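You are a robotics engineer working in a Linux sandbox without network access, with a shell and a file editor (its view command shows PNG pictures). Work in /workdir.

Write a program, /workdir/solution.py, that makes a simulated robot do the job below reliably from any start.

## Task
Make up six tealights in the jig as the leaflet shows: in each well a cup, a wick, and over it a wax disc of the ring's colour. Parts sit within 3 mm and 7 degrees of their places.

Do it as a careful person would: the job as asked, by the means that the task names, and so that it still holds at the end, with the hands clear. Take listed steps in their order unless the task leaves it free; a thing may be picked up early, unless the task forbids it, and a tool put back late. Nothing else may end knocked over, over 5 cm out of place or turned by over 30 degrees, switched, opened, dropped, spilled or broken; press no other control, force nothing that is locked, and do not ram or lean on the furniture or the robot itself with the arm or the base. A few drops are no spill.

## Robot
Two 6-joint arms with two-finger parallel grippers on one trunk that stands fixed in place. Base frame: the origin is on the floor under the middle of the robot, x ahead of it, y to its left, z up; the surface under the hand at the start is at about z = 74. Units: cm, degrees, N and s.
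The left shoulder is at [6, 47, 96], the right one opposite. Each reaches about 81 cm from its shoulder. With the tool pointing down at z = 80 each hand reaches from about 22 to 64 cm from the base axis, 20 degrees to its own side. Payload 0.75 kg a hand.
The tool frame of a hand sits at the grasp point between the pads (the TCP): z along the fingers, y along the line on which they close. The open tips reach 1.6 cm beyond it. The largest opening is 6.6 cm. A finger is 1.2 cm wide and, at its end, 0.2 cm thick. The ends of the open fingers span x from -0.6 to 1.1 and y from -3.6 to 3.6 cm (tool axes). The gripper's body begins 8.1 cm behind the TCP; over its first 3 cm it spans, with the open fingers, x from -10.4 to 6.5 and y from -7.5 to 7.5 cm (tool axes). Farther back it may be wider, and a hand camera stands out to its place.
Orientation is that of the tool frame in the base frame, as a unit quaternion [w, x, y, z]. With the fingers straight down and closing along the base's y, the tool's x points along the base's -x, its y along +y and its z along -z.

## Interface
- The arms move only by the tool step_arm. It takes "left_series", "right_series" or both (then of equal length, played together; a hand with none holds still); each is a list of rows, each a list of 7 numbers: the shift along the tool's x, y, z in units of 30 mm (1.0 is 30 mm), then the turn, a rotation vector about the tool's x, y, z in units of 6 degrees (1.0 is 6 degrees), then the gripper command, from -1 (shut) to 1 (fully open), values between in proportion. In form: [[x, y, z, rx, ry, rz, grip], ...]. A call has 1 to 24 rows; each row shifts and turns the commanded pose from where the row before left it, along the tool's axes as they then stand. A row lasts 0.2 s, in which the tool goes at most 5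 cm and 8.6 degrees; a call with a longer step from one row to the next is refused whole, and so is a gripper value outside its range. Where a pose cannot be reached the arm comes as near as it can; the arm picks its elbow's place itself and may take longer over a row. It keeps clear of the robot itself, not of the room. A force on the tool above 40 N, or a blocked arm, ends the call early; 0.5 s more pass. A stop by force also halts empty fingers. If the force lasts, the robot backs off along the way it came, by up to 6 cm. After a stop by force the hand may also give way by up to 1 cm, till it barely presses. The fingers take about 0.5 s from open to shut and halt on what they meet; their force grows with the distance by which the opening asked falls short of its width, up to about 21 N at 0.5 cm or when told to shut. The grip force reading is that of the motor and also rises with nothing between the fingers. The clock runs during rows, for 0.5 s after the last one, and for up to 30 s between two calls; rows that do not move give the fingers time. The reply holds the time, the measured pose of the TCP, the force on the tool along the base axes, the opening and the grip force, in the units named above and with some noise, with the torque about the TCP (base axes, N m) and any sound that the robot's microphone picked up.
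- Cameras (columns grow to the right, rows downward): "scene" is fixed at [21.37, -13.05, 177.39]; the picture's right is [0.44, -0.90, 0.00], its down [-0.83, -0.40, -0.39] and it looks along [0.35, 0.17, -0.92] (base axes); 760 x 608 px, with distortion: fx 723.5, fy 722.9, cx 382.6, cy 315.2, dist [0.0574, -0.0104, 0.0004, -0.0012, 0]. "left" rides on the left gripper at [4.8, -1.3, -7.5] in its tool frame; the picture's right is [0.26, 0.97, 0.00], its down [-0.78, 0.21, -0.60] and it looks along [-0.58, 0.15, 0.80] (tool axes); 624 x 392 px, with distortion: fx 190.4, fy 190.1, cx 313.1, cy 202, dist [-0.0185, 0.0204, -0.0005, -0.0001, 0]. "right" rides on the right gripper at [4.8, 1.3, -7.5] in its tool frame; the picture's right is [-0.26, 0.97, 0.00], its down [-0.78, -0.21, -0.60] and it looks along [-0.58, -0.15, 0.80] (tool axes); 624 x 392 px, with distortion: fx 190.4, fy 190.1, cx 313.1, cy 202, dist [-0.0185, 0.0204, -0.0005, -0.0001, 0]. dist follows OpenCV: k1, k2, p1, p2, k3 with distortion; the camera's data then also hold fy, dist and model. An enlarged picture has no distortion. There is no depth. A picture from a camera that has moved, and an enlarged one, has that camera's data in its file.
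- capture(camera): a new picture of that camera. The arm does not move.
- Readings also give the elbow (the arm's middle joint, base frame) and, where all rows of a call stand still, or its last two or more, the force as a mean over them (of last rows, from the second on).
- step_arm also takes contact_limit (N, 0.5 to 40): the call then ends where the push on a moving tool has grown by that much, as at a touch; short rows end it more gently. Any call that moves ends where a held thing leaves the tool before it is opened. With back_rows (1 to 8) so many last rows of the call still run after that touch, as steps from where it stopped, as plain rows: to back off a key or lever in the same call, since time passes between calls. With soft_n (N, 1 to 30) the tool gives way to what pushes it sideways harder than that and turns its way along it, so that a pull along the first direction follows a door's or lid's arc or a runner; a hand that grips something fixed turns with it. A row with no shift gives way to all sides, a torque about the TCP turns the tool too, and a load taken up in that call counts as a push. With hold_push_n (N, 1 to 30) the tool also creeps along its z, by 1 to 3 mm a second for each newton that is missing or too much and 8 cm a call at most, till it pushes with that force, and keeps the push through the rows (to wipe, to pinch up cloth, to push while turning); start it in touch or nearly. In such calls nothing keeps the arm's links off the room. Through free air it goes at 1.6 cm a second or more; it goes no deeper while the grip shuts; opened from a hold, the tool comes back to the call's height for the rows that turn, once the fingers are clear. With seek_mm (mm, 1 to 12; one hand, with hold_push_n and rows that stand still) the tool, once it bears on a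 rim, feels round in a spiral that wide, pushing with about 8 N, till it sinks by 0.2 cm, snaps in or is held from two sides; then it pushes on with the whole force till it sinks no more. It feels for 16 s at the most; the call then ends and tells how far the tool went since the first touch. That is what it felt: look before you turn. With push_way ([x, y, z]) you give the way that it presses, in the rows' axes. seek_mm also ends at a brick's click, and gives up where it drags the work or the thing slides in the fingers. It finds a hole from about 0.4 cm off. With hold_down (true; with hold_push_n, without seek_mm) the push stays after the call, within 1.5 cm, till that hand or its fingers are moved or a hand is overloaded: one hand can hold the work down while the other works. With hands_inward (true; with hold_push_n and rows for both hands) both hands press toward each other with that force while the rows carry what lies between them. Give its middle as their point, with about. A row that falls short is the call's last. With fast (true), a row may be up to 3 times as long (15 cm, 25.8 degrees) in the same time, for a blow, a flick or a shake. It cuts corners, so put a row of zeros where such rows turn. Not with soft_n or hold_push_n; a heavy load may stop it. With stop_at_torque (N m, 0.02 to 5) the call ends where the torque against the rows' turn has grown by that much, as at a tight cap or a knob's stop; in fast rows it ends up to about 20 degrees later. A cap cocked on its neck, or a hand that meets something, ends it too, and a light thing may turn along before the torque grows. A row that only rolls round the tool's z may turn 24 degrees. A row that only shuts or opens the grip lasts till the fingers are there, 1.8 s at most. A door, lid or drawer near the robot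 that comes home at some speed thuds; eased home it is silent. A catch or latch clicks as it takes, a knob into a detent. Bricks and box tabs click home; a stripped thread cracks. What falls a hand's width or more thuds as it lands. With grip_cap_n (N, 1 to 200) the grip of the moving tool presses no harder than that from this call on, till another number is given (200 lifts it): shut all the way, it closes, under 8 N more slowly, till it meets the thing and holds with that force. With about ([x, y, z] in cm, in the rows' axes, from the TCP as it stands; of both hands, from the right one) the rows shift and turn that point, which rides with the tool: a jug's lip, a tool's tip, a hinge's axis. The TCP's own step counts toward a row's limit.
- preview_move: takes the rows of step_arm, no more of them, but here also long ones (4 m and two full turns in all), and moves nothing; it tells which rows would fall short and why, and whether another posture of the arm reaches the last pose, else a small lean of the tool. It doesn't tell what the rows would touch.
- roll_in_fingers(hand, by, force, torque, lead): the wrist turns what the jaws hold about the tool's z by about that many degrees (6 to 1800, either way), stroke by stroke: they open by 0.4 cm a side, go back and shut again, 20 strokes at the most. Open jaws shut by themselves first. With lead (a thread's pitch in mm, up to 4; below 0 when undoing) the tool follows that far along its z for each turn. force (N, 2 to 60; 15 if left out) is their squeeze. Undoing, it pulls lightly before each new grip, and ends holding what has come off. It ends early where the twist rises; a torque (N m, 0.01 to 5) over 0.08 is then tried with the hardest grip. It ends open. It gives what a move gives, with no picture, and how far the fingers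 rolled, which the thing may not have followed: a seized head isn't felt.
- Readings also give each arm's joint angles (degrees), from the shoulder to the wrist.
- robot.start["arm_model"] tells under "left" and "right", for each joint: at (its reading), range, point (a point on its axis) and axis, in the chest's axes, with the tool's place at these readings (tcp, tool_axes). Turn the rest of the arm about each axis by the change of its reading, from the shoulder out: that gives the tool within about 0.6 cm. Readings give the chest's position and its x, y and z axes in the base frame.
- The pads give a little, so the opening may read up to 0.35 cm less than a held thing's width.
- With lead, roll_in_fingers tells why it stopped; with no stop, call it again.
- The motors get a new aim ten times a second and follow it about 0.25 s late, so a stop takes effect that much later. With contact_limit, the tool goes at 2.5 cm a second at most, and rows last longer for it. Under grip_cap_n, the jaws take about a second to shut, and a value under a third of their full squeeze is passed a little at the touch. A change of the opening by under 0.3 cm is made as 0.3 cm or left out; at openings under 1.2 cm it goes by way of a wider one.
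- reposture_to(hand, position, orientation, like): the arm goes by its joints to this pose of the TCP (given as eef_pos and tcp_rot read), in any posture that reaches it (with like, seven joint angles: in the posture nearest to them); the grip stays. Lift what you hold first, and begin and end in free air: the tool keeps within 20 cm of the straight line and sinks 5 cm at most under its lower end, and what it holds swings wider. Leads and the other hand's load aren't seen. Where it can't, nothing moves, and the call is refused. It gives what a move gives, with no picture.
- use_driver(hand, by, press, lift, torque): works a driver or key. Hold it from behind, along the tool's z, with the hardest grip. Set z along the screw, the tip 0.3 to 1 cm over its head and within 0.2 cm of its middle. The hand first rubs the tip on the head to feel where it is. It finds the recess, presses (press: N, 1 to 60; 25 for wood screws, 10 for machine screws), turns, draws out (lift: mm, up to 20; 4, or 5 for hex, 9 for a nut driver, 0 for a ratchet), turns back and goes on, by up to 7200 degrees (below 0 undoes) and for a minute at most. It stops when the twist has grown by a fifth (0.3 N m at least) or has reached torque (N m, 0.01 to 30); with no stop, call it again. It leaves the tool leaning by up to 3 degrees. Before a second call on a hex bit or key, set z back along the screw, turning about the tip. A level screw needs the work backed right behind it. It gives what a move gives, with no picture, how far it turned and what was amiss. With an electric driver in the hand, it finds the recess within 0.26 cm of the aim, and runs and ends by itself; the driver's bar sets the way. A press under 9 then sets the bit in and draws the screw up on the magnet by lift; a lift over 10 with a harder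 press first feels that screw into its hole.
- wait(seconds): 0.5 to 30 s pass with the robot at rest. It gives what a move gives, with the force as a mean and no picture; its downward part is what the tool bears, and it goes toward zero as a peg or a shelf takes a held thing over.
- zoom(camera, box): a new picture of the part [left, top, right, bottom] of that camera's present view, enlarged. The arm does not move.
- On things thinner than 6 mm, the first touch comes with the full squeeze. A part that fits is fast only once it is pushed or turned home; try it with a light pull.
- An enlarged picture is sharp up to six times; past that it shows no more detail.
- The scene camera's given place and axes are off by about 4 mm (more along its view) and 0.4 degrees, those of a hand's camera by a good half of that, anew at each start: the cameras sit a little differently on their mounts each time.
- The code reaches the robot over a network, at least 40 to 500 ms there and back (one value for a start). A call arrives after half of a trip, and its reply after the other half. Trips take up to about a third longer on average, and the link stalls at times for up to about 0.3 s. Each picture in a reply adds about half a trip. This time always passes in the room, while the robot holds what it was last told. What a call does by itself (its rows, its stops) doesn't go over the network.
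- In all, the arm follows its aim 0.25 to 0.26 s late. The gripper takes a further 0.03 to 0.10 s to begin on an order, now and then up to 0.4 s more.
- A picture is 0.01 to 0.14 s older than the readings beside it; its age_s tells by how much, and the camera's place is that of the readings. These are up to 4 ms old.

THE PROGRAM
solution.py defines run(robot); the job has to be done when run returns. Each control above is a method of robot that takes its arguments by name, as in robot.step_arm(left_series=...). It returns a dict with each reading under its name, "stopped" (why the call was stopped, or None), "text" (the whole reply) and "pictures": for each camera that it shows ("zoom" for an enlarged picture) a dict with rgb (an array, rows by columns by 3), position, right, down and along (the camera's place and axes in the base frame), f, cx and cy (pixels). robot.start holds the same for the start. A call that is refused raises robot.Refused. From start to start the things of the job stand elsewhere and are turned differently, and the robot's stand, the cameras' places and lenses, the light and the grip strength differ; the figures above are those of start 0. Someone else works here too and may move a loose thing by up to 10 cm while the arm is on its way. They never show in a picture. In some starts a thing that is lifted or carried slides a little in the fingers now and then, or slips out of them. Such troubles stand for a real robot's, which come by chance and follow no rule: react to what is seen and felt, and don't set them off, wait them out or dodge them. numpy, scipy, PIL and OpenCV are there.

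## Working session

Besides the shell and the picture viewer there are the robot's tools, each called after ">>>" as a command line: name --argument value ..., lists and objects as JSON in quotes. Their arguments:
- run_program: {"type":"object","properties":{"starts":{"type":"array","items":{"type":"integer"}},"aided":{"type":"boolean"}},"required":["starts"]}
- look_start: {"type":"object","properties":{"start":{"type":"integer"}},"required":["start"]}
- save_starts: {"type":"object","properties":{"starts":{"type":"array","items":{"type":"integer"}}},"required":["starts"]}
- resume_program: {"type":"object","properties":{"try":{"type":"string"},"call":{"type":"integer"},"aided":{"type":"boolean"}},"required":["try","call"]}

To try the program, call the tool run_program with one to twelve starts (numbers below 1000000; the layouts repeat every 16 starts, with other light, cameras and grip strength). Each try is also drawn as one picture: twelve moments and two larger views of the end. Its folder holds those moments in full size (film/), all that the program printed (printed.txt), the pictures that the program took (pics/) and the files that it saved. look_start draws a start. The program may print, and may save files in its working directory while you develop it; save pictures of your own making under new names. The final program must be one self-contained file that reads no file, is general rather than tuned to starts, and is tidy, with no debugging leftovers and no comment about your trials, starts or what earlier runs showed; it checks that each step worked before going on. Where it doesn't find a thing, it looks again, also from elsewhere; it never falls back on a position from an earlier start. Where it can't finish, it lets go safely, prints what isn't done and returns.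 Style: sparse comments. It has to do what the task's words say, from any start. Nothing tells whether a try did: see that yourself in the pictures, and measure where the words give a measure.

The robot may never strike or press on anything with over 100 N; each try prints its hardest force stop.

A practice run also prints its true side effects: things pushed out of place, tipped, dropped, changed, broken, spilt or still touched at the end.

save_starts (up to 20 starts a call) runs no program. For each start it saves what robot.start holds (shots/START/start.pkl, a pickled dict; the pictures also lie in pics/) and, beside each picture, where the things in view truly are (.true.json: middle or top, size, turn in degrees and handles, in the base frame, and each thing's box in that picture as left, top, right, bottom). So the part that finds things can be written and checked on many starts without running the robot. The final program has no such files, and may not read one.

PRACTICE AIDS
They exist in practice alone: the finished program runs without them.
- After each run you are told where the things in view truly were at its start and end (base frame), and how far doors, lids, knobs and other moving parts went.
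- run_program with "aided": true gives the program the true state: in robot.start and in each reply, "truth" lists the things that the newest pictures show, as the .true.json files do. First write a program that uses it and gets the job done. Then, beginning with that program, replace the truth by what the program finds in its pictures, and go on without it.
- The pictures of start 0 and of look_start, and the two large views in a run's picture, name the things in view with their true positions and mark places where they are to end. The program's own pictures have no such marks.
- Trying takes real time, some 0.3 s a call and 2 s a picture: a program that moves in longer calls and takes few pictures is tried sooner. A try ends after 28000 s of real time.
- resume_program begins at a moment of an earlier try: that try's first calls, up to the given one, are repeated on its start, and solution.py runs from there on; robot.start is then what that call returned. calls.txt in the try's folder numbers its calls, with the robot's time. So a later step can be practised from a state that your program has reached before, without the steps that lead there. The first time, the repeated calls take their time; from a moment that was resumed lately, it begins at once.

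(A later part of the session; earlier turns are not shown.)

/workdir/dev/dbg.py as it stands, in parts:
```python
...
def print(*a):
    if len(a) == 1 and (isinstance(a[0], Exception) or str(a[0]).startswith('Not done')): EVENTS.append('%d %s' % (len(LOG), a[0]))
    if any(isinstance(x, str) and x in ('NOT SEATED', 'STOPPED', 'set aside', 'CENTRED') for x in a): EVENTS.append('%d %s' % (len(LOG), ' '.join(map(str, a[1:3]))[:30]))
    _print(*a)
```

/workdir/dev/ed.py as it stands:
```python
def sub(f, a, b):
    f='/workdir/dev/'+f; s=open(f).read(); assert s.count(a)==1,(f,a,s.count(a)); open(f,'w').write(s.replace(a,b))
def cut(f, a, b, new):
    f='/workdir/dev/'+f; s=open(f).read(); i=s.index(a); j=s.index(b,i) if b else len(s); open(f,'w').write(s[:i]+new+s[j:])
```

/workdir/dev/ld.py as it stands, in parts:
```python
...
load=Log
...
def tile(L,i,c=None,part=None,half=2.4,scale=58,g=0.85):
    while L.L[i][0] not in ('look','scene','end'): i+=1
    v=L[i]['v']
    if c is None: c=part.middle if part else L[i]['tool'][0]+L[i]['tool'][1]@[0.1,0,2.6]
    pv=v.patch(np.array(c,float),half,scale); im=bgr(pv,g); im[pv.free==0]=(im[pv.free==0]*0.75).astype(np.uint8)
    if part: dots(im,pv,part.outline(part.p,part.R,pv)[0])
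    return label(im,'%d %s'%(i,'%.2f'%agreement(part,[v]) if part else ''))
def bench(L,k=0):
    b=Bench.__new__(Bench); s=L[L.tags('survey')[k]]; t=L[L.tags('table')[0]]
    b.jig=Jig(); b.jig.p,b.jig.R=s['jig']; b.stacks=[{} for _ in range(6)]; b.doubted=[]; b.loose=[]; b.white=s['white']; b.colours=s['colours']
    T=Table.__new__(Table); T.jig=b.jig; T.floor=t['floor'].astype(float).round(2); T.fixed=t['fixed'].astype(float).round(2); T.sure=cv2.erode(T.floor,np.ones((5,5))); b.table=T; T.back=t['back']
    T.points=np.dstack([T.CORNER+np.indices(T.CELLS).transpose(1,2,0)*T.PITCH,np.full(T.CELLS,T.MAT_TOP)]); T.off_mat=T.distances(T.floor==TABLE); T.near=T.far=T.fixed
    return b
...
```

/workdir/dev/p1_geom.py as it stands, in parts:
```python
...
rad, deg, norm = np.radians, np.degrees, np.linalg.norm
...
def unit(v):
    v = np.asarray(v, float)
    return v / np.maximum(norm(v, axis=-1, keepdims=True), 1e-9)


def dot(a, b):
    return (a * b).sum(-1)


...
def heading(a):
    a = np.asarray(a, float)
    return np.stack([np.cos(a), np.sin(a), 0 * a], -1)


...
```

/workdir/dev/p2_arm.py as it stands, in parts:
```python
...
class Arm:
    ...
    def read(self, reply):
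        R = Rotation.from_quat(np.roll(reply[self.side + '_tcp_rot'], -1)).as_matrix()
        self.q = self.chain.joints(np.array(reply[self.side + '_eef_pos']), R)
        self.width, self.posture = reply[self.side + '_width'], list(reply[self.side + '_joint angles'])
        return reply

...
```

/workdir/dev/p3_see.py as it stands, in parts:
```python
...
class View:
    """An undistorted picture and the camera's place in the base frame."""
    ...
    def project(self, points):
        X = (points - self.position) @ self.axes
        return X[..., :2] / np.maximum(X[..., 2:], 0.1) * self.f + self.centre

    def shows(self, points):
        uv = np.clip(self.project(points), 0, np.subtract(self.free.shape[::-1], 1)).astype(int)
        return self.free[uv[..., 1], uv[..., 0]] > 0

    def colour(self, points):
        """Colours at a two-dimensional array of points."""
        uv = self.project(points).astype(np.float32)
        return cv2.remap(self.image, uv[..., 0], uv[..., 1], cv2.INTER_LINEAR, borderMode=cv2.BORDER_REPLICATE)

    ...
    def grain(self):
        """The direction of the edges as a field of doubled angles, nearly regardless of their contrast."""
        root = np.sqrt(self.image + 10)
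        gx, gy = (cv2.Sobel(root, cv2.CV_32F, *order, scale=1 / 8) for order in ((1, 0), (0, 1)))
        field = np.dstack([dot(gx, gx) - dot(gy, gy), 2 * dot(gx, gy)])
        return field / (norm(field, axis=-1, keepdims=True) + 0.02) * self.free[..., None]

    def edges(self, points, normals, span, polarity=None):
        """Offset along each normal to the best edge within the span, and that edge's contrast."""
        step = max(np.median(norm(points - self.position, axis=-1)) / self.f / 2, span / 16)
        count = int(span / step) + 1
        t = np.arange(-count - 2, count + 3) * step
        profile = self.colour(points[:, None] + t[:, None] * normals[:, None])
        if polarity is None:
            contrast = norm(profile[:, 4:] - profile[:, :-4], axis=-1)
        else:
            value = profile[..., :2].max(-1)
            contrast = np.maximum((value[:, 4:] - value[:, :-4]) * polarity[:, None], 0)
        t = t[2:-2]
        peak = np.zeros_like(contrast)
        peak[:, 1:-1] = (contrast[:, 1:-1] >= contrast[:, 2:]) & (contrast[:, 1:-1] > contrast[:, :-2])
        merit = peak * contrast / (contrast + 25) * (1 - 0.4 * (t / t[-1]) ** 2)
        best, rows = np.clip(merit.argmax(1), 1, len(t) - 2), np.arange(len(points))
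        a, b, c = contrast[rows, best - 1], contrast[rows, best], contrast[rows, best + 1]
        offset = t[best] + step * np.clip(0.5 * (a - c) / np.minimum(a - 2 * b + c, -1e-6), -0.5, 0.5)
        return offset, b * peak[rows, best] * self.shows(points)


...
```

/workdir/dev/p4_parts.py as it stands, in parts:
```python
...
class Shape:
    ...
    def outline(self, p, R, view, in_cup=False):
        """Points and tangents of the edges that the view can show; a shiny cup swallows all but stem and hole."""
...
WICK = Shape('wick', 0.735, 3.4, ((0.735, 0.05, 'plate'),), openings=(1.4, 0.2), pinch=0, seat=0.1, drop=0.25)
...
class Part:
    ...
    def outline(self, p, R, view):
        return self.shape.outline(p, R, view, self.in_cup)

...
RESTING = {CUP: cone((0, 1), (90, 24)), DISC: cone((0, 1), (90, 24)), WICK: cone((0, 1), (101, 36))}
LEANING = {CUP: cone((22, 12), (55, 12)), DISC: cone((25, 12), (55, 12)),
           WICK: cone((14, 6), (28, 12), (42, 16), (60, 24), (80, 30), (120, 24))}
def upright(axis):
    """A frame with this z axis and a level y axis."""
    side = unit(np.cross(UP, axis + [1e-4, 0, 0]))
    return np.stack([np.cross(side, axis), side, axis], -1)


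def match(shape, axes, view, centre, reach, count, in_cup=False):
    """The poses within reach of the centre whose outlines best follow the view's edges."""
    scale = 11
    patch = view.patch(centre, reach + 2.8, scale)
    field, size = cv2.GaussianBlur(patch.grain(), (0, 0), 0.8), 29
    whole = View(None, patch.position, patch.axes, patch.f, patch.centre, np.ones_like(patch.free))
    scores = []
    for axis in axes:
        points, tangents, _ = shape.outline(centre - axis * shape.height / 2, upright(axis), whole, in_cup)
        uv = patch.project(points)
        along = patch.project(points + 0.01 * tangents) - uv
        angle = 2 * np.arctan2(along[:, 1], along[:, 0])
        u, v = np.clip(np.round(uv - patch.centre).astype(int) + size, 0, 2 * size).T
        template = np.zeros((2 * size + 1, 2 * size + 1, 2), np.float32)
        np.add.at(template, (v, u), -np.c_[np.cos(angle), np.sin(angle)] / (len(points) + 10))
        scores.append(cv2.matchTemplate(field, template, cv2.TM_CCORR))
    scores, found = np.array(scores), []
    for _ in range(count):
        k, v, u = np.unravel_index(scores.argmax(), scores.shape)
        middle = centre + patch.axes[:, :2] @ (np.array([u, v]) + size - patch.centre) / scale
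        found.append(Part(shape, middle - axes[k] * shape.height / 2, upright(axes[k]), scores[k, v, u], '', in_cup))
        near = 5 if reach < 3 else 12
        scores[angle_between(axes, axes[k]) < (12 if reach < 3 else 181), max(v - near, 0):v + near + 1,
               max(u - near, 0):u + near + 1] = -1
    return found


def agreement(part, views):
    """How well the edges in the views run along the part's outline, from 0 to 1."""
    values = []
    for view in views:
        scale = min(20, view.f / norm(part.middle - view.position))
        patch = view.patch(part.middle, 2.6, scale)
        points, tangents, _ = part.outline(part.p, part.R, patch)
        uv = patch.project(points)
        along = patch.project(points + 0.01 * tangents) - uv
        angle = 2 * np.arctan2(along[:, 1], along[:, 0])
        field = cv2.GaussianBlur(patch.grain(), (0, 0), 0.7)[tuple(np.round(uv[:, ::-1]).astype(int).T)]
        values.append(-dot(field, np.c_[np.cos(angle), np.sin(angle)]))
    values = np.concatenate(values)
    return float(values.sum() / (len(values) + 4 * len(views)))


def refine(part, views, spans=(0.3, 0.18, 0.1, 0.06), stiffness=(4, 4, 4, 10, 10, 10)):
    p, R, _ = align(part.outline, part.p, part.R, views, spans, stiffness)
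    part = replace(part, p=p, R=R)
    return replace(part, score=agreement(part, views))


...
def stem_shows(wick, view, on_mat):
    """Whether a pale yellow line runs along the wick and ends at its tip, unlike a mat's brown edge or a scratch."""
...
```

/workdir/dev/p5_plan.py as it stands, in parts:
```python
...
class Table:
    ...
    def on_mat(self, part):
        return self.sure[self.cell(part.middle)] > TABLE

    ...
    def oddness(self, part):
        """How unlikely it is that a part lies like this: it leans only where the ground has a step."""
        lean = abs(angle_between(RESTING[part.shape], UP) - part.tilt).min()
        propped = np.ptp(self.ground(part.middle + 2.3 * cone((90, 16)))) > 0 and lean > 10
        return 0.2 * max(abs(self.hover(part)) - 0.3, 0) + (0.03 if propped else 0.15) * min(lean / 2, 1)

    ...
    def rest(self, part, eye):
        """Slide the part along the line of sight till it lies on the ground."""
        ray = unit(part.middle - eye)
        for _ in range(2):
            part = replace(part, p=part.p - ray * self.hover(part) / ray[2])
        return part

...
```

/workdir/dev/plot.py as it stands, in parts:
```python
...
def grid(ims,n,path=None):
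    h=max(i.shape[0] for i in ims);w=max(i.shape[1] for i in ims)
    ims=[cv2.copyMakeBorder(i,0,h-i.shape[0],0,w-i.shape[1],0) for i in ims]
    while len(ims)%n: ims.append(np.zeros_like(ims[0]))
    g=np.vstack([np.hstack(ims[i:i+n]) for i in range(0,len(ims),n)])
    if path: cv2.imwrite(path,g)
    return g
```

```bash
cd /workdir && cat dev/dbg.py dev/ld.py dev/e14.py dev/lg.sh dev/fails.py build.sh; cat /tmp/t13.py; ls runs | tail -20
```

```text
# ---- development only
import pickle, time, json
np.set_printoptions(precision=2, suppress=True, linewidth=200)
LOG = []; SENDS = []
def pack(v):
    if isinstance(v, View): return ('view', cv2.imencode('.jpg', np.clip(v.image + .5, 0, 255).astype(np.uint8), [1, 97, cv2.IMWRITE_JPEG_SAMPLING_FACTOR, cv2.IMWRITE_JPEG_SAMPLING_FACTOR_444])[1], v.position, v.axes, v.f, v.centre, np.packbits(v.free))
    if isinstance(v, Part): return ('part', v.shape.name, v.p, v.R, v.score, v.colour, v.in_cup)
    if isinstance(v, list): return [pack(x) for x in v]
    return v
def keep(tag, **kw):
    LOG.append((tag, {k: pack(v) for k, v in kw.items()}))
def dump():
    keep('sends', s=tuple(SENDS))
    pickle.dump(LOG, open('log.pkl', 'wb'))
def say(*a):
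    print('%4d %5.0f' % (len(LOG), NOW[0]), *[('%.2f' % x if isinstance(x, (float, np.floating)) else x) for x in a])
NOW = [0, None]; LAST = [None, None]
def wrapm(cls, name, after):
    f = getattr(cls, name)
    def g(self, *a, **k):
        r = f(self, *a, **k); after(self, r, *a, **k); return r
    setattr(cls, name, g)
def _read(s, r, *a): NOW[0] = r.get('t', NOW[0]); NOW[1] = r
wrapm(Arm, 'read', _read)
wrapm(Arm, 'look', lambda s, v, *a: keep('look', v=v, side=s.side, tool=s.pose(), width=s.width, t=NOW[0]))
wrapm(Scene, 'look', lambda s, v, *a: keep('scene', v=v))
Part.__repr__ = lambda s: '<%s%s %s t%.0f@%.0f s%.2f>' % (s.colour[:1], s.shape.name, s.p, s.tilt, deg(np.arctan2(s.axis[1], s.axis[0])), s.score)
def truth(robot):
    return robot.capture(camera='scene').get('truth')
def trace():
    def ident(s, r, part, views, *a): say('  ident', r, 'hover %.2f' % s.table.hover(r)); keep('ident', part=r, prior=part, n=len(views))
    wrapm(Bench, 'identify', ident)
    fi = Job.inspect
    fl = locate
    def loc(held, views):
        LAST[1] = fl(held, views); return LAST[1]
    fr = refine
    def ref(*a, **k):
        LAST[0] = fr(*a, **k); return LAST[0]
    globals()['locate'], globals()['refine'] = loc, ref
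    def insp(s, arm, *a):
        held = s.held; LAST[1] = None
        try: fi(s, arm, *a)
        finally:
            if LAST[1]: told(arm, held, LAST[1])
    def told(arm, held, r):
        say('  held', r.p, 'beta %.0f' % angle_between(r.axis, -UP), 'd', r.p - held.p, '%.1f deg' % angle_between(r.axis, held.axis), 's%.2f' % r.score, 'w', arm.width)
        keep('held', part=r.carried(*arm.pose()), prior=held.carried(*arm.pose()))
    Job.inspect = insp
    def cg(s, r, arm, part, *a):
        h = part.relative(*r); say('  grasp', arm.side, 'tilt %.0f beta %.0f' % (angle_between(r[1][:, 2], -UP), angle_between(h.axis, -UP)), h.p, 'q', deg(arm.solve(*r)).round(), 'room', s.table.room(r[0][None], r[1][None], part.shape.openings))
    wrapm(Job, 'choose_grasp', cg)
    def st(s, r, p, *a, point=np.zeros(3), **k):
        t, R = s.pose(); say('    settle', (10 * (t + R @ point - p)).round(1), a, NOW[1][s.side + '_ft_force'])
    wrapm(Arm, 'settle', st)
    fc = Bench.claim
    def sd(s, part, views):
        well = s.well_under(part); LAST[0] = None; seat = well is not None and s.seat(part.shape, well); r = fc(s, part, views); fit = LAST[0]
        if fit:
            say('SEATED' if r else 'NOT SEATED', well, fit, 'off', fit.middle - seat.middle); keep('claim', part=fit, ok=r)
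        return r
    Bench.claim = sd
    def sv(s, r):
        say('survey', s.jig.p, deg(s.jig.yaw), [int(sum(p.shape is h and p.score > .5 for p in s.loose)) for h in SHAPES], [len(s.lacking(h)) for h in SHAPES])
        keep('survey', loose=s.loose, jig=(s.jig.p, s.jig.R), colours=s.colours, white=s.white)
        if not any(t == 'table' for t, _ in LOG): keep('table', floor=s.table.floor.astype('f4'), fixed=s.table.fixed.astype('f4'), back=s.table.back)
    wrapm(Bench, 'survey', sv)
    fs = Arm.send
    def send(s, commands, **k):
        try: fs(s, commands, **k)
        except Stopped as e: say('STOPPED', e); raise
        finally: SENDS.append((len(LOG), s.side, len(commands), s.aim, s.command, s.q, s.lag(s.q), NOW[1][s.side + '_ft_force']))
    Arm.send = send
    wrapm(Job, 'centre_disc', lambda *a: say('CENTRED', 'disc'))
    def sa(s, r, arm): say('set aside')
    wrapm(Job, 'set_aside', sa)
    def stroked(s, r, arm, point, way, length, hooked):
        say('stroke', point, way[:2], length, hooked, 'from', s.jig.p, deg(s.jig.yaw))
    wrapm(Job, 'stroke', stroked)
    f = Bench.fit_jig
    def fj(s, view, p, R, extra=(), **k):
        r = f(s, view, p, R, extra, **k)
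        if len(extra): say('  jig d', r[0] - p, '%.2f deg q%.2f' % (deg(rotvec(r[1] @ R.T)[2]), r[2]))
        return r
    Bench.fit_jig = fj
    def cal(s, r):
        q, position, axes = (np.array(c) for c in zip(*s.sightings)); p, R = s.camera(q); spin = rotvec(R @ np.swapaxes(axes, 1, 2))
        shift = p - position + np.cross(spin, 12 * axes[..., 2])
        say('cal', s.side, len(q), deg(q[-1]).round(), 'rms mm %.2f deg %.2f' % (10 * shift.std(), deg(spin.std())))
    wrapm(Arm, 'calibrate', cal)

def summary(job):
    print(' ' * 2000)
    print('t %.0f' % NOW[0], 'placed', len(job.placed), 'events:', '; '.join(EVENTS).replace('NOT SEATED', 'NS').replace('set aside', 'SA')[:600])
EVENTS = []
_print = print
def print(*a):
    if len(a) == 1 and (isinstance(a[0], Exception) or str(a[0]).startswith('Not done')): EVENTS.append('%d %s' % (len(LOG), a[0]))
    if any(isinstance(x, str) and x in ('NOT SEATED', 'STOPPED', 'set aside', 'CENTRED') for x in a): EVENTS.append('%d %s' % (len(LOG), ' '.join(map(str, a[1:3]))[:30]))
    _print(*a)
import pickle,sys,glob,time,numpy as np,cv2
sys.path.insert(0,'/workdir/dev')
from plot import *
import os
for f in sorted(glob.glob('/workdir/dev/p[0-9]_*.py')): exec(compile(open(f).read(),f,'exec'))
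np.set_printoptions(precision=2,suppress=True,linewidth=220)
Part.__repr__ = lambda s: '<%s%s %s t%.0f@%.0f s%.2f>' % (s.colour[:1], s.shape.name, s.p, s.tilt, deg(np.arctan2(s.axis[1], s.axis[0])), s.score)
def unpack(v):
    if isinstance(v,list): return [unpack(x) for x in v]
    if isinstance(v,tuple) and len(v) and isinstance(v[0],str):
        if v[0]=='part': return Part({'cup':CUP,'wick':WICK,'disc':DISC}[v[1]],*v[2:])
        if v[0]=='view':
            im=v[1] if v[1].ndim==3 else cv2.imdecode(v[1],1); sh=im.shape[:2]
            return View(im.astype(np.float32),*v[2:6],np.unpackbits(v[6])[:sh[0]*sh[1]].reshape(sh) if len(v)>6 else np.pad(np.ones(np.subtract(sh,6),np.uint8),3))
    return v
class Log:
    def __init__(s,run): s.L=pickle.load(open(glob.glob(f'/workdir/runs/{run}*/log.pkl')[0],'rb'))
    def __len__(s): return len(s.L)
    def __getitem__(s,i):
        d={k:unpack(v) for k,v in s.L[i][1].items()}
        if 'tool' in d: d['v'].tool=d['tool']
        return d
    def tags(s,t): return [i for i,x in enumerate(s.L) if x[0]==t]
load=Log
def bgr(v,g=0.7): return np.ascontiguousarray((255*(np.clip(v.image,0,255)/255)**g).astype(np.uint8)[...,::-1])
def dots(im,v,P,c=(0,0,255),r=1):
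    for u in v.project(np.reshape(P,(-1,3))): cv2.circle(im,(int(round(u[0]*8)),int(round(u[1]*8))),r*8,c,-1,cv2.LINE_AA,3)
    return im
def label(im,t): cv2.putText(im,str(t),(3,14),0,.45,(0,255,255)); return im
def show(L,items,path,n=4,half=2.8,scale=62,raw=False):
    """items: (look index, part index or Part or None)"""
    ims=[]
    for i,j in items:
        v=L[i]['v']; part=L[j]['part'] if isinstance(j,int) else j
        if isinstance(part,Part): pv=v.patch(part.middle,half,scale)
        else: pv=v.patch(part,half,scale)
        im=bgr(pv); im[pv.free==0]=(im[pv.free==0]*0.75).astype(np.uint8)
        if isinstance(part,Part) and not raw: dots(im,pv,part.shape.outline(part.p,part.R,pv)[0])
        ims.append(label(im,'%d %s'%(i,'%.2f'%agreement(part,[v]) if isinstance(part,Part) else '')))
    grid(ims,n,path)
def rh_map(items,rs,hs):
    """edge strength along circles (r,h) about the part's axis; items: (view, p, R)"""
    out=np.zeros((len(hs),len(rs))); ang=np.linspace(0,2*np.pi,90,endpoint=False)
    for v,p,R in items:
        o=heading(ang)@R.T; t=heading(ang+np.pi/2)@R.T
        for a,h in enumerate(hs):
            P=p+h*R[:,2]+rs[:,None,None]*o
            n=unit(np.cross(P-v.position,t))
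            c=norm(v.colour(P+0.015*n)-v.colour(P-0.015*n),axis=-1); c=c/(c+20)
            out[a]+=(c*v.shows(P)).mean(1)
    return out/len(items)
def rh_show(M,rs,hs,k=4):
    im=cv2.resize((255*(M-M.min())/np.ptp(M)).astype(np.uint8),None,fx=k,fy=k,interpolation=cv2.INTER_CUBIC); im=cv2.cvtColor(im,8)[::-1].copy()
    from scipy.ndimage import maximum_filter
    pk=np.argwhere((M==maximum_filter(M,9))&(M>M.min()+0.45*np.ptp(M)))
    for a,b in pk: cv2.putText(im,'%.2f,%.2f'%(rs[b],hs[a]),(max(0,b*k-70),max(10,im.shape[0]-a*k-6)),0,.4,(0,255,255))
    print([(round(rs[b],3),round(hs[a],2),round(M[a,b],2)) for a,b in pk])
    return im
def tile(L,i,c=None,part=None,half=2.4,scale=58,g=0.85):
    while L.L[i][0] not in ('look','scene','end'): i+=1
    v=L[i]['v']
    if c is None: c=part.middle if part else L[i]['tool'][0]+L[i]['tool'][1]@[0.1,0,2.6]
    pv=v.patch(np.array(c,float),half,scale); im=bgr(pv,g); im[pv.free==0]=(im[pv.free==0]*0.75).astype(np.uint8)
    if part: dots(im,pv,part.outline(part.p,part.R,pv)[0])
    return label(im,'%d %s'%(i,'%.2f'%agreement(part,[v]) if part else ''))
def bench(L,k=0):
    b=Bench.__new__(Bench); s=L[L.tags('survey')[k]]; t=L[L.tags('table')[0]]
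    b.jig=Jig(); b.jig.p,b.jig.R=s['jig']; b.stacks=[{} for _ in range(6)]; b.doubted=[]; b.loose=[]; b.white=s['white']; b.colours=s['colours']
    T=Table.__new__(Table); T.jig=b.jig; T.floor=t['floor'].astype(float).round(2); T.fixed=t['fixed'].astype(float).round(2); T.sure=cv2.erode(T.floor,np.ones((5,5))); b.table=T; T.back=t['back']
    T.points=np.dstack([T.CORNER+np.indices(T.CELLS).transpose(1,2,0)*T.PITCH,np.full(T.CELLS,T.MAT_TOP)]); T.off_mat=T.distances(T.floor==TABLE); T.near=T.far=T.fixed
    return b
def truth(start,name):
    import json
    return [t for t in json.load(open(f'/workdir/shots/{start%16}/pics/000_scene.true.json'))['things'] if name in t['name']]
def run(robot):
  try:
    job=Job(robot); trace()
    job.do()
    keep('end',v=job.scene.look(job.jig.bounds(1)))
    summary(job)
  finally: dump()
#!/bin/sh
# lg.sh run from to
awk -v a=$2 -v b=$3 '{ if ($1 ~ /^[0-9]+$/) n=$1; if (n>=a && n<=b) print }' /workdir/runs/$1/printed.txt | grep -v "^  *$\|^t [0-9]" | sed 's/   */ /g' | cut -c1-150
exec(open('/workdir/dev/ld.py').read())
import re
def failed(run):
    """(look index, message) for printed failures"""
    out=[]; n=0
    for line in open(f'/workdir/runs/{run}/printed.txt'):
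        m=re.match(r'\s*(\d+)\s+\d+ ',line)
        if m: n=int(m.group(1))
        elif line.strip() and not line.startswith('t '): out.append((n,line.strip()))
    return out
#!/bin/sh
cd /workdir; cat dev/p[0-9]_*.py > solution.py
if [ -n "$1" ]; then cat dev/dbg.py dev/$1.py >> solution.py; fi
python3 -m py_compile solution.py
exec(open('/workdir/dev/fails.py').read())
ims=[]
def centre(v,z=75.7):
    h,w=v.free.shape; ray=v.axes@np.r_[(np.array([w/2,h/2])-v.centre)/v.f,1]; return v.position+ray*(z-v.position[2])/ray[2]
for run,k,m in (('033_start4',188,(68.2,37.8,74)),('033_start6',279,None),('033_start6',212,None),('033_start9',346,None),('033_start9',568,None)):
    L=load(run); b=bench(L,-1); v=L[k]['v']
    if m is None:
        c=centre(v); sv=[j for j in L.tags('survey') if j>k][0]; cands=[p for j in L.tags('survey') for p in L[j]['loose'] if p.shape is WICK]; prior=min(cands,key=lambda p:norm(p.middle-c))
    else: prior=Part(WICK,np.array(m),np.eye(3))
    try: r=b.identify(prior,[v]); ims.append(tile(L,k,part=r,half=2.4,scale=40))
    except Lost as e: r=e; ims.append(tile(L,k,part=prior,half=2.4,scale=40))
    print(run,k,prior,r)
grid(ims,5,'/workdir/pics/a.png')
for st in (3,4,6,9,11):
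    L=load('033_start%d'%st); b=bench(L,-1); looks=L.tags('look')
    for i in L.tags('ident'):
        d=L[i]
        if d['part'].shape is WICK and b.well_under(d['part']) is None:
            vs=[L[k]['v'] for k in [k for k in looks if k<i][-d['n']:]]
            try: r=b.identify(d['prior'],vs)
            except Lost as e: r=None
            if r is None or norm(r.middle-d['part'].middle)>0.1 or r.score<0.58: print(st,i,d['n'],d['part'],r)
022_start4
023_start1
023_start4
024_start0
024_start3
024_start4
025_start4
026_start4
027_start4
028_start4
029_start4
030_start3
031_start3
032_start4
033_start0
033_start11
033_start3
033_start4
033_start6
033_start9
```

```bash
cd /workdir && cat > /tmp/t14.py <<'EOF'
exec(open('/workdir/dev/fails.py').read())
ims=[]
for run,k,m in (('033_start4',188,(68.2,37.8,74)),('033_start9',346,(67.4,-21.5,75)),('033_start9',568,(67.4,-21.5,75))):
    L=load(run); b=bench(L,-1); v=L[k]['v']; views=[v]
    part=Part(WICK,np.array(m),np.eye(3)); shape=WICK; fits=[]
    for axes, give in ((RESTING[shape], 1e6), (LEANING[shape], 10), (RESTING[shape], 10)):
        guesses = [b.table.rest(guess, view.position) for view in views for guess in match(shape, axes, view, part.middle, 2.5, 3, False)]
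        fits += [refine(guess, views, (0.25, 0.15, 0.1, 0.06), (4, 4, 4 if views[1:] else 400, give, give, 10)) for guess in guesses]
    print(run,k, 'cam',v.position)
    for f in fits: print('  ',f,stem_shows(f,v,b.table.on_mat(f)), b.table.on_mat(f), '%.2f'%b.table.oddness(f))
    f=max(fits,key=lambda f:f.score)
    ims.append(tile(L,k,part=f,half=2.6,scale=60)); ims.append(tile(L,k,c=f.middle,half=2.6,scale=60))
    wick=f; view=v
    side = np.cross(wick.axis, unit(view.position - wick.middle))
    points = wick.p + np.r_[np.linspace(1, 3.2, 12), 3.6, 3.72, 3.85, 4.2, 4.6][:, None, None] * wick.axis
    points = points + np.array([[-0.3], [0.3], [-0.06], [0], [0.06]]) * unit(side)
    colours, seen = np.log(view.colour(points) + 5), view.shows(points[:, 3])
    red, yellow = colours[..., 0], colours[..., 0] - colours[..., 2]
    brighter, yellower = (x[:, 2:].max(1, keepdims=True) - x[:, :2] for x in (red, yellow))
    print(norm(side)); print(brighter.T); print(yellower.T)
grid(ims,4,'/workdir/pics/a.png')
EOF
python3 /tmp/t14.py
```

```text
033_start4 188 cam [59.94 37.6  87.81]
   <wick [66.7  37.09 75.62] t101@-84 s0.39> False False 0.00
   <wick [66.71 34.01 75.62] t101@84 s0.51> False False 0.00
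   <wick [67.18 40.01 74.72] t101@-84 s0.47> False False 0.00
   <wick [66.88 39.83 75.7 ] t119@174 s0.53> False False 0.03
   <wick [69.01 38.   74.72] t77@88 s0.33> False False 0.15
   <wick [66.91 39.84 75.7 ] t122@174 s0.50> False False 0.03
   <wick [66.7  37.27 75.62] t92@-88 s0.57> False False 0.15
   <wick [66.71 34.01 75.62] t101@84 s0.51> False False 0.03
   <wick [67.18 40.02 74.72] t101@-84 s0.47> False False 0.01
0.9811560258010965
[[-0.19 -0.21 -0.19 -0.2  -0.16 -0.15 -0.17 -0.19 -0.21 -0.2  -0.21 -0.16 -0.18 -0.18 -0.19 -0.18 -0.16]
 [ 0.86  0.8   0.78  0.81  0.82  0.8   0.81  0.81  0.78  0.79  0.77  0.8   0.77  0.76  0.76  0.75  0.77]]
[[ 0.01  0.02  0.03  0.02  0.03  0.03  0.01  0.01  0.02  0.02  0.    0.01  0.01  0.02  0.01  0.02  0.01]
 [-0.17 -0.15 -0.15 -0.14 -0.14 -0.13 -0.14 -0.13 -0.12 -0.12 -0.13 -0.14 -0.12 -0.07 -0.12 -0.11 -0.11]]
033_start9 346 cam [ 59.89 -23.81  85.61]
   <wick [ 71.63 -22.34  74.72] t101@86 s0.41> False False 0.00
   <wick [ 68.18 -21.9   74.72] t101@102 s0.32> False False 0.00
   <wick [ 66.19 -22.35  75.62] t101@-73 s0.42> False False 0.00
   <wick [ 71.93 -22.54  74.64] t50@4 s0.43> False False 0.15
   <wick [ 71.49 -21.72  74.73] t85@97 s0.46> False False 0.15
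   <wick [ 71.06 -20.94  74.73] t79@96 s0.43> False False 0.15
   <wick [ 71.62 -22.26  74.72] t100@87 s0.38> False False 0.05
   <wick [ 68.15 -21.88  74.72] t98@103 s0.32> False False 0.15
   <wick [ 66.19 -22.35  75.62] t100@-73 s0.42> False False 0.05
0.9959278524826105
[[ 0.08  0.08  0.1   0.09  0.1   0.12  0.1   0.15  0.12  0.14  0.15  0.15  0.15  0.14  0.14  0.14  0.13]
 [-0.52 -0.52 -0.51 -0.5  -0.49 -0.49 -0.49 -0.46 -0.48 -0.47 -0.47 -0.46 -0.45 -0.45 -0.44 -0.44 -0.44]]
[[0.1  0.09 0.11 0.11 0.11 0.1  0.1  0.11 0.1  0.1  0.08 0.09 0.09 0.09 0.09 0.09 0.09]
 [0.01 0.01 0.02 0.01 0.02 0.02 0.02 0.03 0.02 0.03 0.01 0.02 0.02 0.01 0.01 0.01 0.01]]
033_start9 568 cam [ 60.01 -24.09  85.8 ]
   <wick [ 71.66 -22.47  74.72] t101@87 s0.39> False False 0.00
   <wick [ 71.46 -17.16  74.72] t101@-83 s0.45> False False 0.00
   <wick [ 68.18 -21.93  74.72] t101@102 s0.30> False False 0.00
   <wick [ 71.52 -22.09  74.73] t87@95 s0.46> False False 0.15
   <wick [ 71.7  -22.57  74.64] t46@4 s0.54> False False 0.15
   <wick [ 71.19 -21.15  74.73] t80@96 s0.41> False False 0.15
   <wick [ 71.61 -22.61  74.72] t93@91 s0.57> False False 0.15
   <wick [ 71.46 -17.09  74.72] t103@-81 s0.49> False False 0.11
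   <wick [ 68.17 -21.93  74.72] t101@102 s0.30> False False 0.00
0.9768346307994656
[[ 0.08  0.07  0.04  0.04  0.04 -0.04 -0.03 -0.03 -0.03 -0.08 -0.04 -0.05 -0.04 -0.04 -0.02 -0.03 -0.05]
 [-0.47 -0.5  -0.5  -0.54 -0.55 -0.59 -0.59 -0.58 -0.58 -0.61 -0.58 -0.58 -0.58 -0.59 -0.56 -0.56 -0.58]]
[[0.09 0.1  0.09 0.09 0.12 0.09 0.1  0.09 0.09 0.1  0.09 0.09 0.09 0.09 0.08 0.08 0.07]
 [0.02 0.03 0.02 0.02 0.03 0.01 0.01 0.03 0.02 0.02 0.01 0.02 0.02 0.02 0.01 0.02 0.01]]
```

View /workdir/pics/a.png

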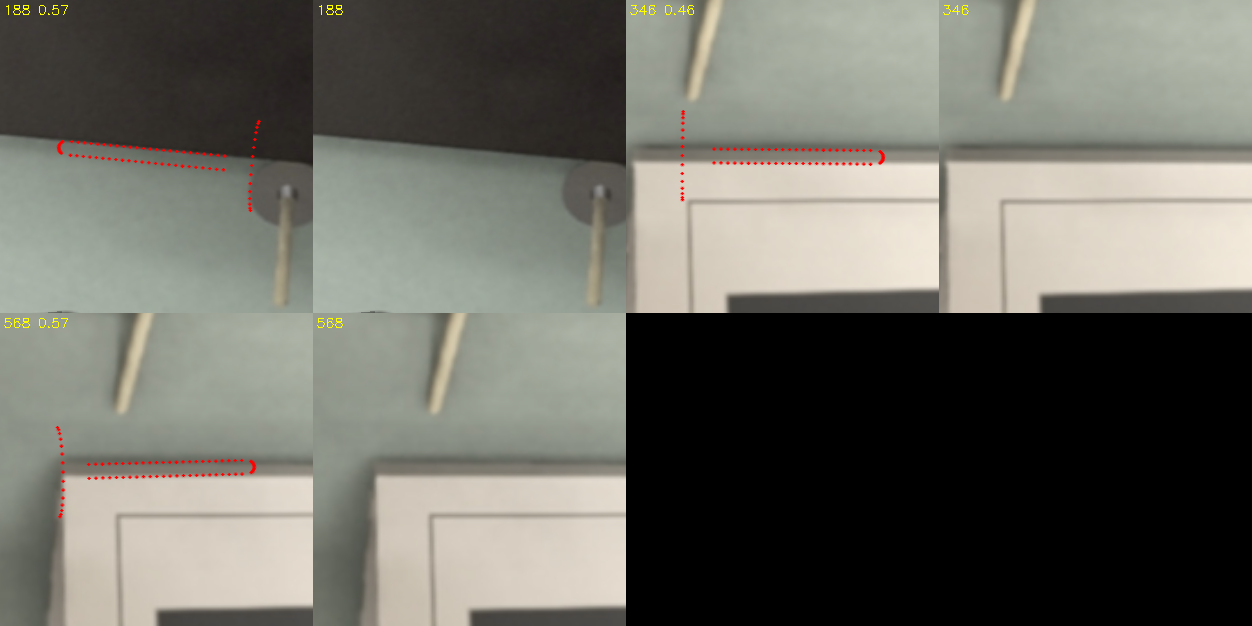

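```bash
cd /workdir && python3 - <<'EOF'
import cv2,numpy as np
ims=[cv2.resize(cv2.imread(f'shots/{k}/pics/000_scene.png'),None,fx=.42,fy=.42,interpolation=cv2.INTER_AREA) for k in range(16)]
for k,im in enumerate(ims): cv2.putText(im,str(k),(3,14),0,.5,(0,255,255))
cv2.imwrite('pics/a.png',np.vstack([np.hstack(ims[i:i+4]) for i in range(0,16,4)]))
EOF
ls runs; ls shots
```

```text
002_start0
003_start0
003_start1
004_start0
005_start0
006_start0
007_start0
008_start11
008_start13
008_start2
008_start3
008_start7
008_start9
009_start10
009_start9
010_start11
010_start9
011_start10
012_start0
012_start21
012_start42
013_start0
014_start0
015_start35
016_start3
017_start3
018_start3
019_start4
020_start4
021_start4
022_start0
022_start1
022_start4
023_start1
023_start4
024_start0
024_start3
024_start4
025_start4
026_start4
027_start4
028_start4
029_start4
030_start3
031_start3
032_start4
033_start0
033_start11
033_start3
033_start4
033_start6
033_start9
0
1
10
11
12
13
14
15
2
3
4
5
6
7
8
9
```

View /workdir/pics/a.png

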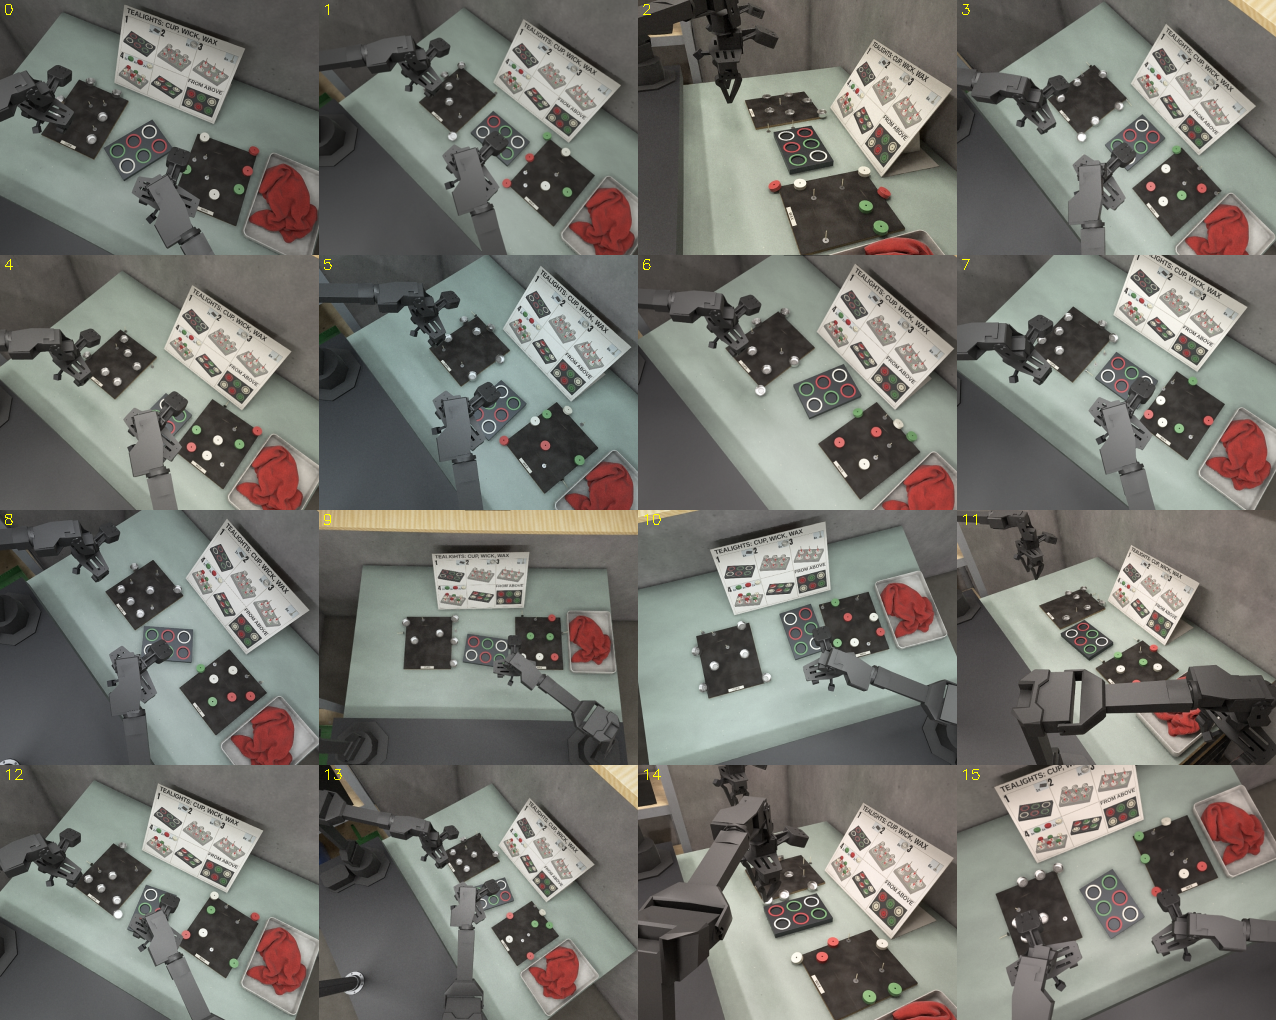

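```bash
cd /workdir && cat > /tmp/ed1.py <<'EOF'
exec(open('/workdir/dev/ed.py').read())
sub('p3_see','''    def edges(self, points''','''    def ridges(self, width):
        """How much each pixel is paler or yellower than what lies to both sides of it, from 0 to 1."""
        red, _, blue = np.log(self.image + 5).transpose(2, 0, 1)
        brush = cv2.getStructuringElement(cv2.MORPH_ELLIPSE, (width, width))
        return np.clip(cv2.morphologyEx(3 * red - 2 * blue, cv2.MORPH_TOPHAT, brush) / 0.35, 0, 1) * self.free

    def edges(self, points''')
cut('p4_parts','def match(','''    scores, found = np.array(scores), []''','''def match(shape, axes, view, centre, reach, count, in_cup=False):
    """The poses within reach of the centre whose outlines best follow the view's edges."""
    scale, size = 11, 29
    patch = view.patch(centre, reach + 2.8, scale)
    field = cv2.GaussianBlur(np.dstack([patch.grain()] + [patch.ridges(7)] * (shape is WICK)), (0, 0), 0.8)
    whole = View(None, patch.position, patch.axes, patch.f, patch.centre, np.ones_like(patch.free))
    scores = []

    def cells(points):
        return tuple(np.clip(np.round(patch.project(points) - patch.centre).astype(int) + size, 0, 2 * size).T[::-1])

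    for axis in axes:
        foot, template = centre - axis * shape.height / 2, np.zeros((2 * size + 1, 2 * size + 1, field.shape[2]), np.float32)
        points, tangents, _ = shape.outline(foot, upright(axis), whole, in_cup)
        np.add.at(template[..., :2], cells(points), patch.expected_grain(points, tangents) / (len(points) + 10))
        if shape is WICK:
            np.add.at(template[..., 2], cells(foot + np.linspace(0.8, 3.2, 20)[:, None] * axis), 0.02)
        scores.append(cv2.matchTemplate(field, template, cv2.TM_CCORR))
''')
sub('p3_see','''    def ridges(''','''    def expected_grain(self, points, tangents):
        along = self.project(points + 0.01 * tangents) - self.project(points)
        return -heading(2 * np.arctan2(along[:, 1], along[:, 0]))[:, :2]

    def ridges(''')
cut('p4_parts','''        uv = patch.project(points)
        along = patch.project(points + 0.01 * tangents) - uv
        angle = 2 * np.arctan2(along[:, 1], along[:, 0])
        field = cv2.GaussianBlur(patch.grain(), (0, 0), 0.7)''','''    values = np.concatenate(values)''','''        pixels = tuple(np.round(patch.project(points)[:, ::-1]).astype(int).T)
        values.append(dot(cv2.GaussianBlur(patch.grain(), (0, 0), 0.7)[pixels], patch.expected_grain(points, tangents)))
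''')
EOF
cat dev/ed.py; python3 /tmp/ed1.py; sed -n 118,165p dev/p4_parts.py; python3 /tmp/t14.py | grep -v "^\[\|^ \["
```

```text
def sub(f, a, b):
    f='/workdir/dev/'+f; s=open(f).read(); assert s.count(a)==1,(f,a,s.count(a)); open(f,'w').write(s.replace(a,b))
def cut(f, a, b, new):
    f='/workdir/dev/'+f; s=open(f).read(); i=s.index(a); j=s.index(b,i) if b else len(s); open(f,'w').write(s[:i]+new+s[j:])
    return np.stack([np.cross(side, axis), side, axis], -1)


def match(shape, axes, view, centre, reach, count, in_cup=False):
    """The poses within reach of the centre whose outlines best follow the view's edges."""
    scale = 11
    patch = view.patch(centre, reach + 2.8, scale)
    field, size = cv2.GaussianBlur(patch.grain(), (0, 0), 0.8), 29
    whole = View(None, patch.position, patch.axes, patch.f, patch.centre, np.ones_like(patch.free))
    scores = []
    for axis in axes:
        points, tangents, _ = shape.outline(centre - axis * shape.height / 2, upright(axis), whole, in_cup)
        uv = patch.project(points)
        along = patch.project(points + 0.01 * tangents) - uv
        angle = 2 * np.arctan2(along[:, 1], along[:, 0])
        u, v = np.clip(np.round(uv - patch.centre).astype(int) + size, 0, 2 * size).T
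        template = np.zeros((2 * size + 1, 2 * size + 1, 2), np.float32)
        np.add.at(template, (v, u), -np.c_[np.cos(angle), np.sin(angle)] / (len(points) + 10))
        scores.append(cv2.matchTemplate(field, template, cv2.TM_CCORR))
    scores, found = np.array(scores), []
    for _ in range(count):
        k, v, u = np.unravel_index(scores.argmax(), scores.shape)
        middle = centre + patch.axes[:, :2] @ (np.array([u, v]) + size - patch.centre) / scale
        found.append(Part(shape, middle - axes[k] * shape.height / 2, upright(axes[k]), scores[k, v, u], '', in_cup))
        near = 5 if reach < 3 else 12
        scores[angle_between(axes, axes[k]) < (12 if reach < 3 else 181), max(v - near, 0):v + near + 1,
               max(u - near, 0):u + near + 1] = -1
    return found


def agreement(part, views):
    """How well the edges in the views run along the part's outline, from 0 to 1."""
    values = []
    for view in views:
        scale = min(20, view.f / norm(part.middle - view.position))
        patch = view.patch(part.middle, 2.6, scale)
        points, tangents, _ = part.outline(part.p, part.R, patch)
        uv = patch.project(points)
        along = patch.project(points + 0.01 * tangents) - uv
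        angle = 2 * np.arctan2(along[:, 1], along[:, 0])
        field = cv2.GaussianBlur(patch.grain(), (0, 0), 0.7)[tuple(np.round(uv[:, ::-1]).astype(int).T)]
        values.append(-dot(field, np.c_[np.cos(angle), np.sin(angle)]))
    values = np.concatenate(values)
    return float(values.sum() / (len(values) + 4 * len(views)))


def refine(part, views, spans=(0.3, 0.18, 0.1, 0.06), stiffness=(4, 4, 4, 10, 10, 10)):
    p, R, _ = align(part.outline, part.p, part.R, views, spans, stiffness)
033_start4 188 cam [59.94 37.6  87.81]
   <wick [66.7  37.09 75.62] t101@-84 s0.39> False False 0.00
   <wick [66.71 34.01 75.62] t101@84 s0.51> False False 0.00
   <wick [67.18 40.01 74.72] t101@-84 s0.47> False False 0.00
   <wick [66.88 39.83 75.7 ] t119@174 s0.53> False False 0.03
   <wick [69.01 38.   74.72] t77@88 s0.33> False False 0.15
   <wick [66.91 39.84 75.7 ] t122@174 s0.50> False False 0.03
   <wick [66.7  37.27 75.62] t92@-88 s0.57> False False 0.15
   <wick [66.71 34.01 75.62] t101@84 s0.51> False False 0.03
   <wick [67.18 40.02 74.72] t101@-84 s0.47> False False 0.01
0.9811560258010965
033_start9 346 cam [ 59.89 -23.81  85.61]
   <wick [ 71.63 -22.34  74.72] t101@86 s0.41> False False 0.00
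   <wick [ 68.18 -21.9   74.72] t101@102 s0.32> False False 0.00
   <wick [ 66.19 -22.35  75.62] t101@-73 s0.42> False False 0.00
   <wick [ 71.93 -22.54  74.64] t50@4 s0.43> False False 0.15
   <wick [ 71.49 -21.72  74.73] t85@97 s0.46> False False 0.15
   <wick [ 71.06 -20.94  74.73] t79@96 s0.43> False False 0.15
   <wick [ 71.62 -22.26  74.72] t100@87 s0.38> False False 0.05
   <wick [ 68.15 -21.88  74.72] t98@103 s0.32> False False 0.15
   <wick [ 66.19 -22.35  75.62] t100@-73 s0.42> False False 0.05
0.9959278524826105
033_start9 568 cam [ 60.01 -24.09  85.8 ]
   <wick [ 71.66 -22.47  74.72] t101@87 s0.39> False False 0.00
   <wick [ 71.46 -17.16  74.72] t101@-83 s0.45> False False 0.00
   <wick [ 68.18 -21.93  74.72] t101@102 s0.30> False False 0.00
   <wick [ 71.52 -22.09  74.73] t87@95 s0.46> False False 0.15
   <wick [ 71.7  -22.57  74.64] t46@4 s0.54> False False 0.15
   <wick [ 71.19 -21.15  74.73] t80@96 s0.41> False False 0.15
   <wick [ 71.61 -22.61  74.72] t93@91 s0.57> False False 0.15
   <wick [ 71.46 -17.09  74.72] t103@-81 s0.49> False False 0.11
   <wick [ 68.17 -21.93  74.72] t101@102 s0.30> False False 0.00
0.9768346307994656Traceback (most recent call last):
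  File "/tmp/ed1.py", line 2, in <module>
    sub('p3_see','''    def edges(self, points''','''    def ridges(self, width):
    ~~~^^^^^^^^^^^^^^^^^^^^^^^^^^^^^^^^^^^^^^^^^^^^^^^^^^^^^^^^^^^^^^^^^^^^^^^^^^
            """How much each pixel is paler or yellower than what lies to both sides of it, from 0 to 1."""
            ^^^^^^^^^^^^^^^^^^^^^^^^^^^^^^^^^^^^^^^^^^^^^^^^^^^^^^^^^^^^^^^^^^^^^^^^^^^^^^^^^^^^^^^^^^^^^^^
    ...<3 lines>...
    
    
        def edges(self, points''')
        ^^^^^^^^^^^^^^^^^^^^^^^^^^
  File "<string>", line 2, in sub
FileNotFoundError: [Errno 2] No such file or directory: '/workdir/dev/p3_see'
```

```bash
cd /workdir && cat > dev/ed.py <<'EOF'
import glob
def _f(f): return glob.glob('/workdir/dev/'+f+'*')[0] if not f.endswith('.py') else '/workdir/dev/'+f
def sub(f, a, b):
    f=_f(f); s=open(f).read(); assert s.count(a)==1,(f,a,s.count(a)); open(f,'w').write(s.replace(a,b))
def cut(f, a, b, new):
    f=_f(f); s=open(f).read(); i=s.index(a); j=s.index(b,i) if b else len(s); open(f,'w').write(s[:i]+new+s[j:])
EOF
python3 /tmp/ed1.py; python3 /tmp/t14.py | grep -v "^\[\|^ \["
```

```text
033_start4 188 cam [59.94 37.6  87.81]
   <wick [68.1  37.82 74.  ] t0@102 s0.55> True False 0.00
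   <wick [67.6  37.81 74.72] t101@1 s0.46> True False 0.00
   <wick [66.7  37.09 75.62] t101@-84 s0.39> False False 0.00
   <wick [68.01 37.82 74.18] t5@-0 s0.55> True False 0.15
   <wick [67.92 37.81 74.18] t10@180 s0.32> True False 0.03
   <wick [67.04 37.8  74.64] t62@-0 s0.49> True False 0.03
   <wick [68.09 37.81 74.  ] t2@-162 s0.53> True False 0.13
   <wick [67.64 37.82 74.72] t108@1 s0.56> True False 0.15
   <wick [66.7  37.27 75.62] t92@-88 s0.57> False False 0.15
0.9811560258010965
033_start9 346 cam [ 59.89 -23.81  85.61]
   <wick [ 67.38 -21.55  74.72] t101@0 s0.55> True False 0.00
   <wick [ 71.63 -22.34  74.72] t101@86 s0.41> False False 0.00
   <wick [ 71.66 -16.71  74.72] t101@-76 s0.26> False False 0.00
   <wick [ 67.98 -21.41  74.18] t15@-121 s0.31> True False 0.03
   <wick [ 67.84 -21.43  74.18] t18@-51 s0.51> True False 0.03
   <wick [ 71.82 -21.58  74.73] t82@101 s0.26> False False 0.15
   <wick [ 67.38 -21.55  74.72] t100@-0 s0.58> True False 0.04
   <wick [ 71.62 -22.26  74.72] t100@87 s0.38> False False 0.05
   <wick [ 71.66 -16.71  74.72] t99@-78 s0.29> False False 0.14
0.657275345239665
033_start9 568 cam [ 60.01 -24.09  85.8 ]
   <wick [ 67.4  -21.57  74.72] t101@0 s0.58> True False 0.00
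   <wick [ 71.66 -22.47  74.72] t101@87 s0.39> False False 0.00
   <wick [ 71.68 -16.87  74.72] t101@-77 s0.30> False False 0.00
   <wick [ 68.1  -21.5   74.18] t15@-124 s0.30> True False 0.03
   <wick [ 67.81 -21.43  74.18] t19@-54 s0.50> True False 0.03
   <wick [ 71.52 -22.09  74.73] t87@95 s0.46> False False 0.15
   <wick [ 67.39 -21.57  74.72] t100@-0 s0.60> True False 0.05
   <wick [ 71.61 -22.61  74.72] t93@91 s0.57> False False 0.15
   <wick [ 71.93 -16.79  74.72] t102@-81 s0.17> False False 0.06
0.6712698661245963
```

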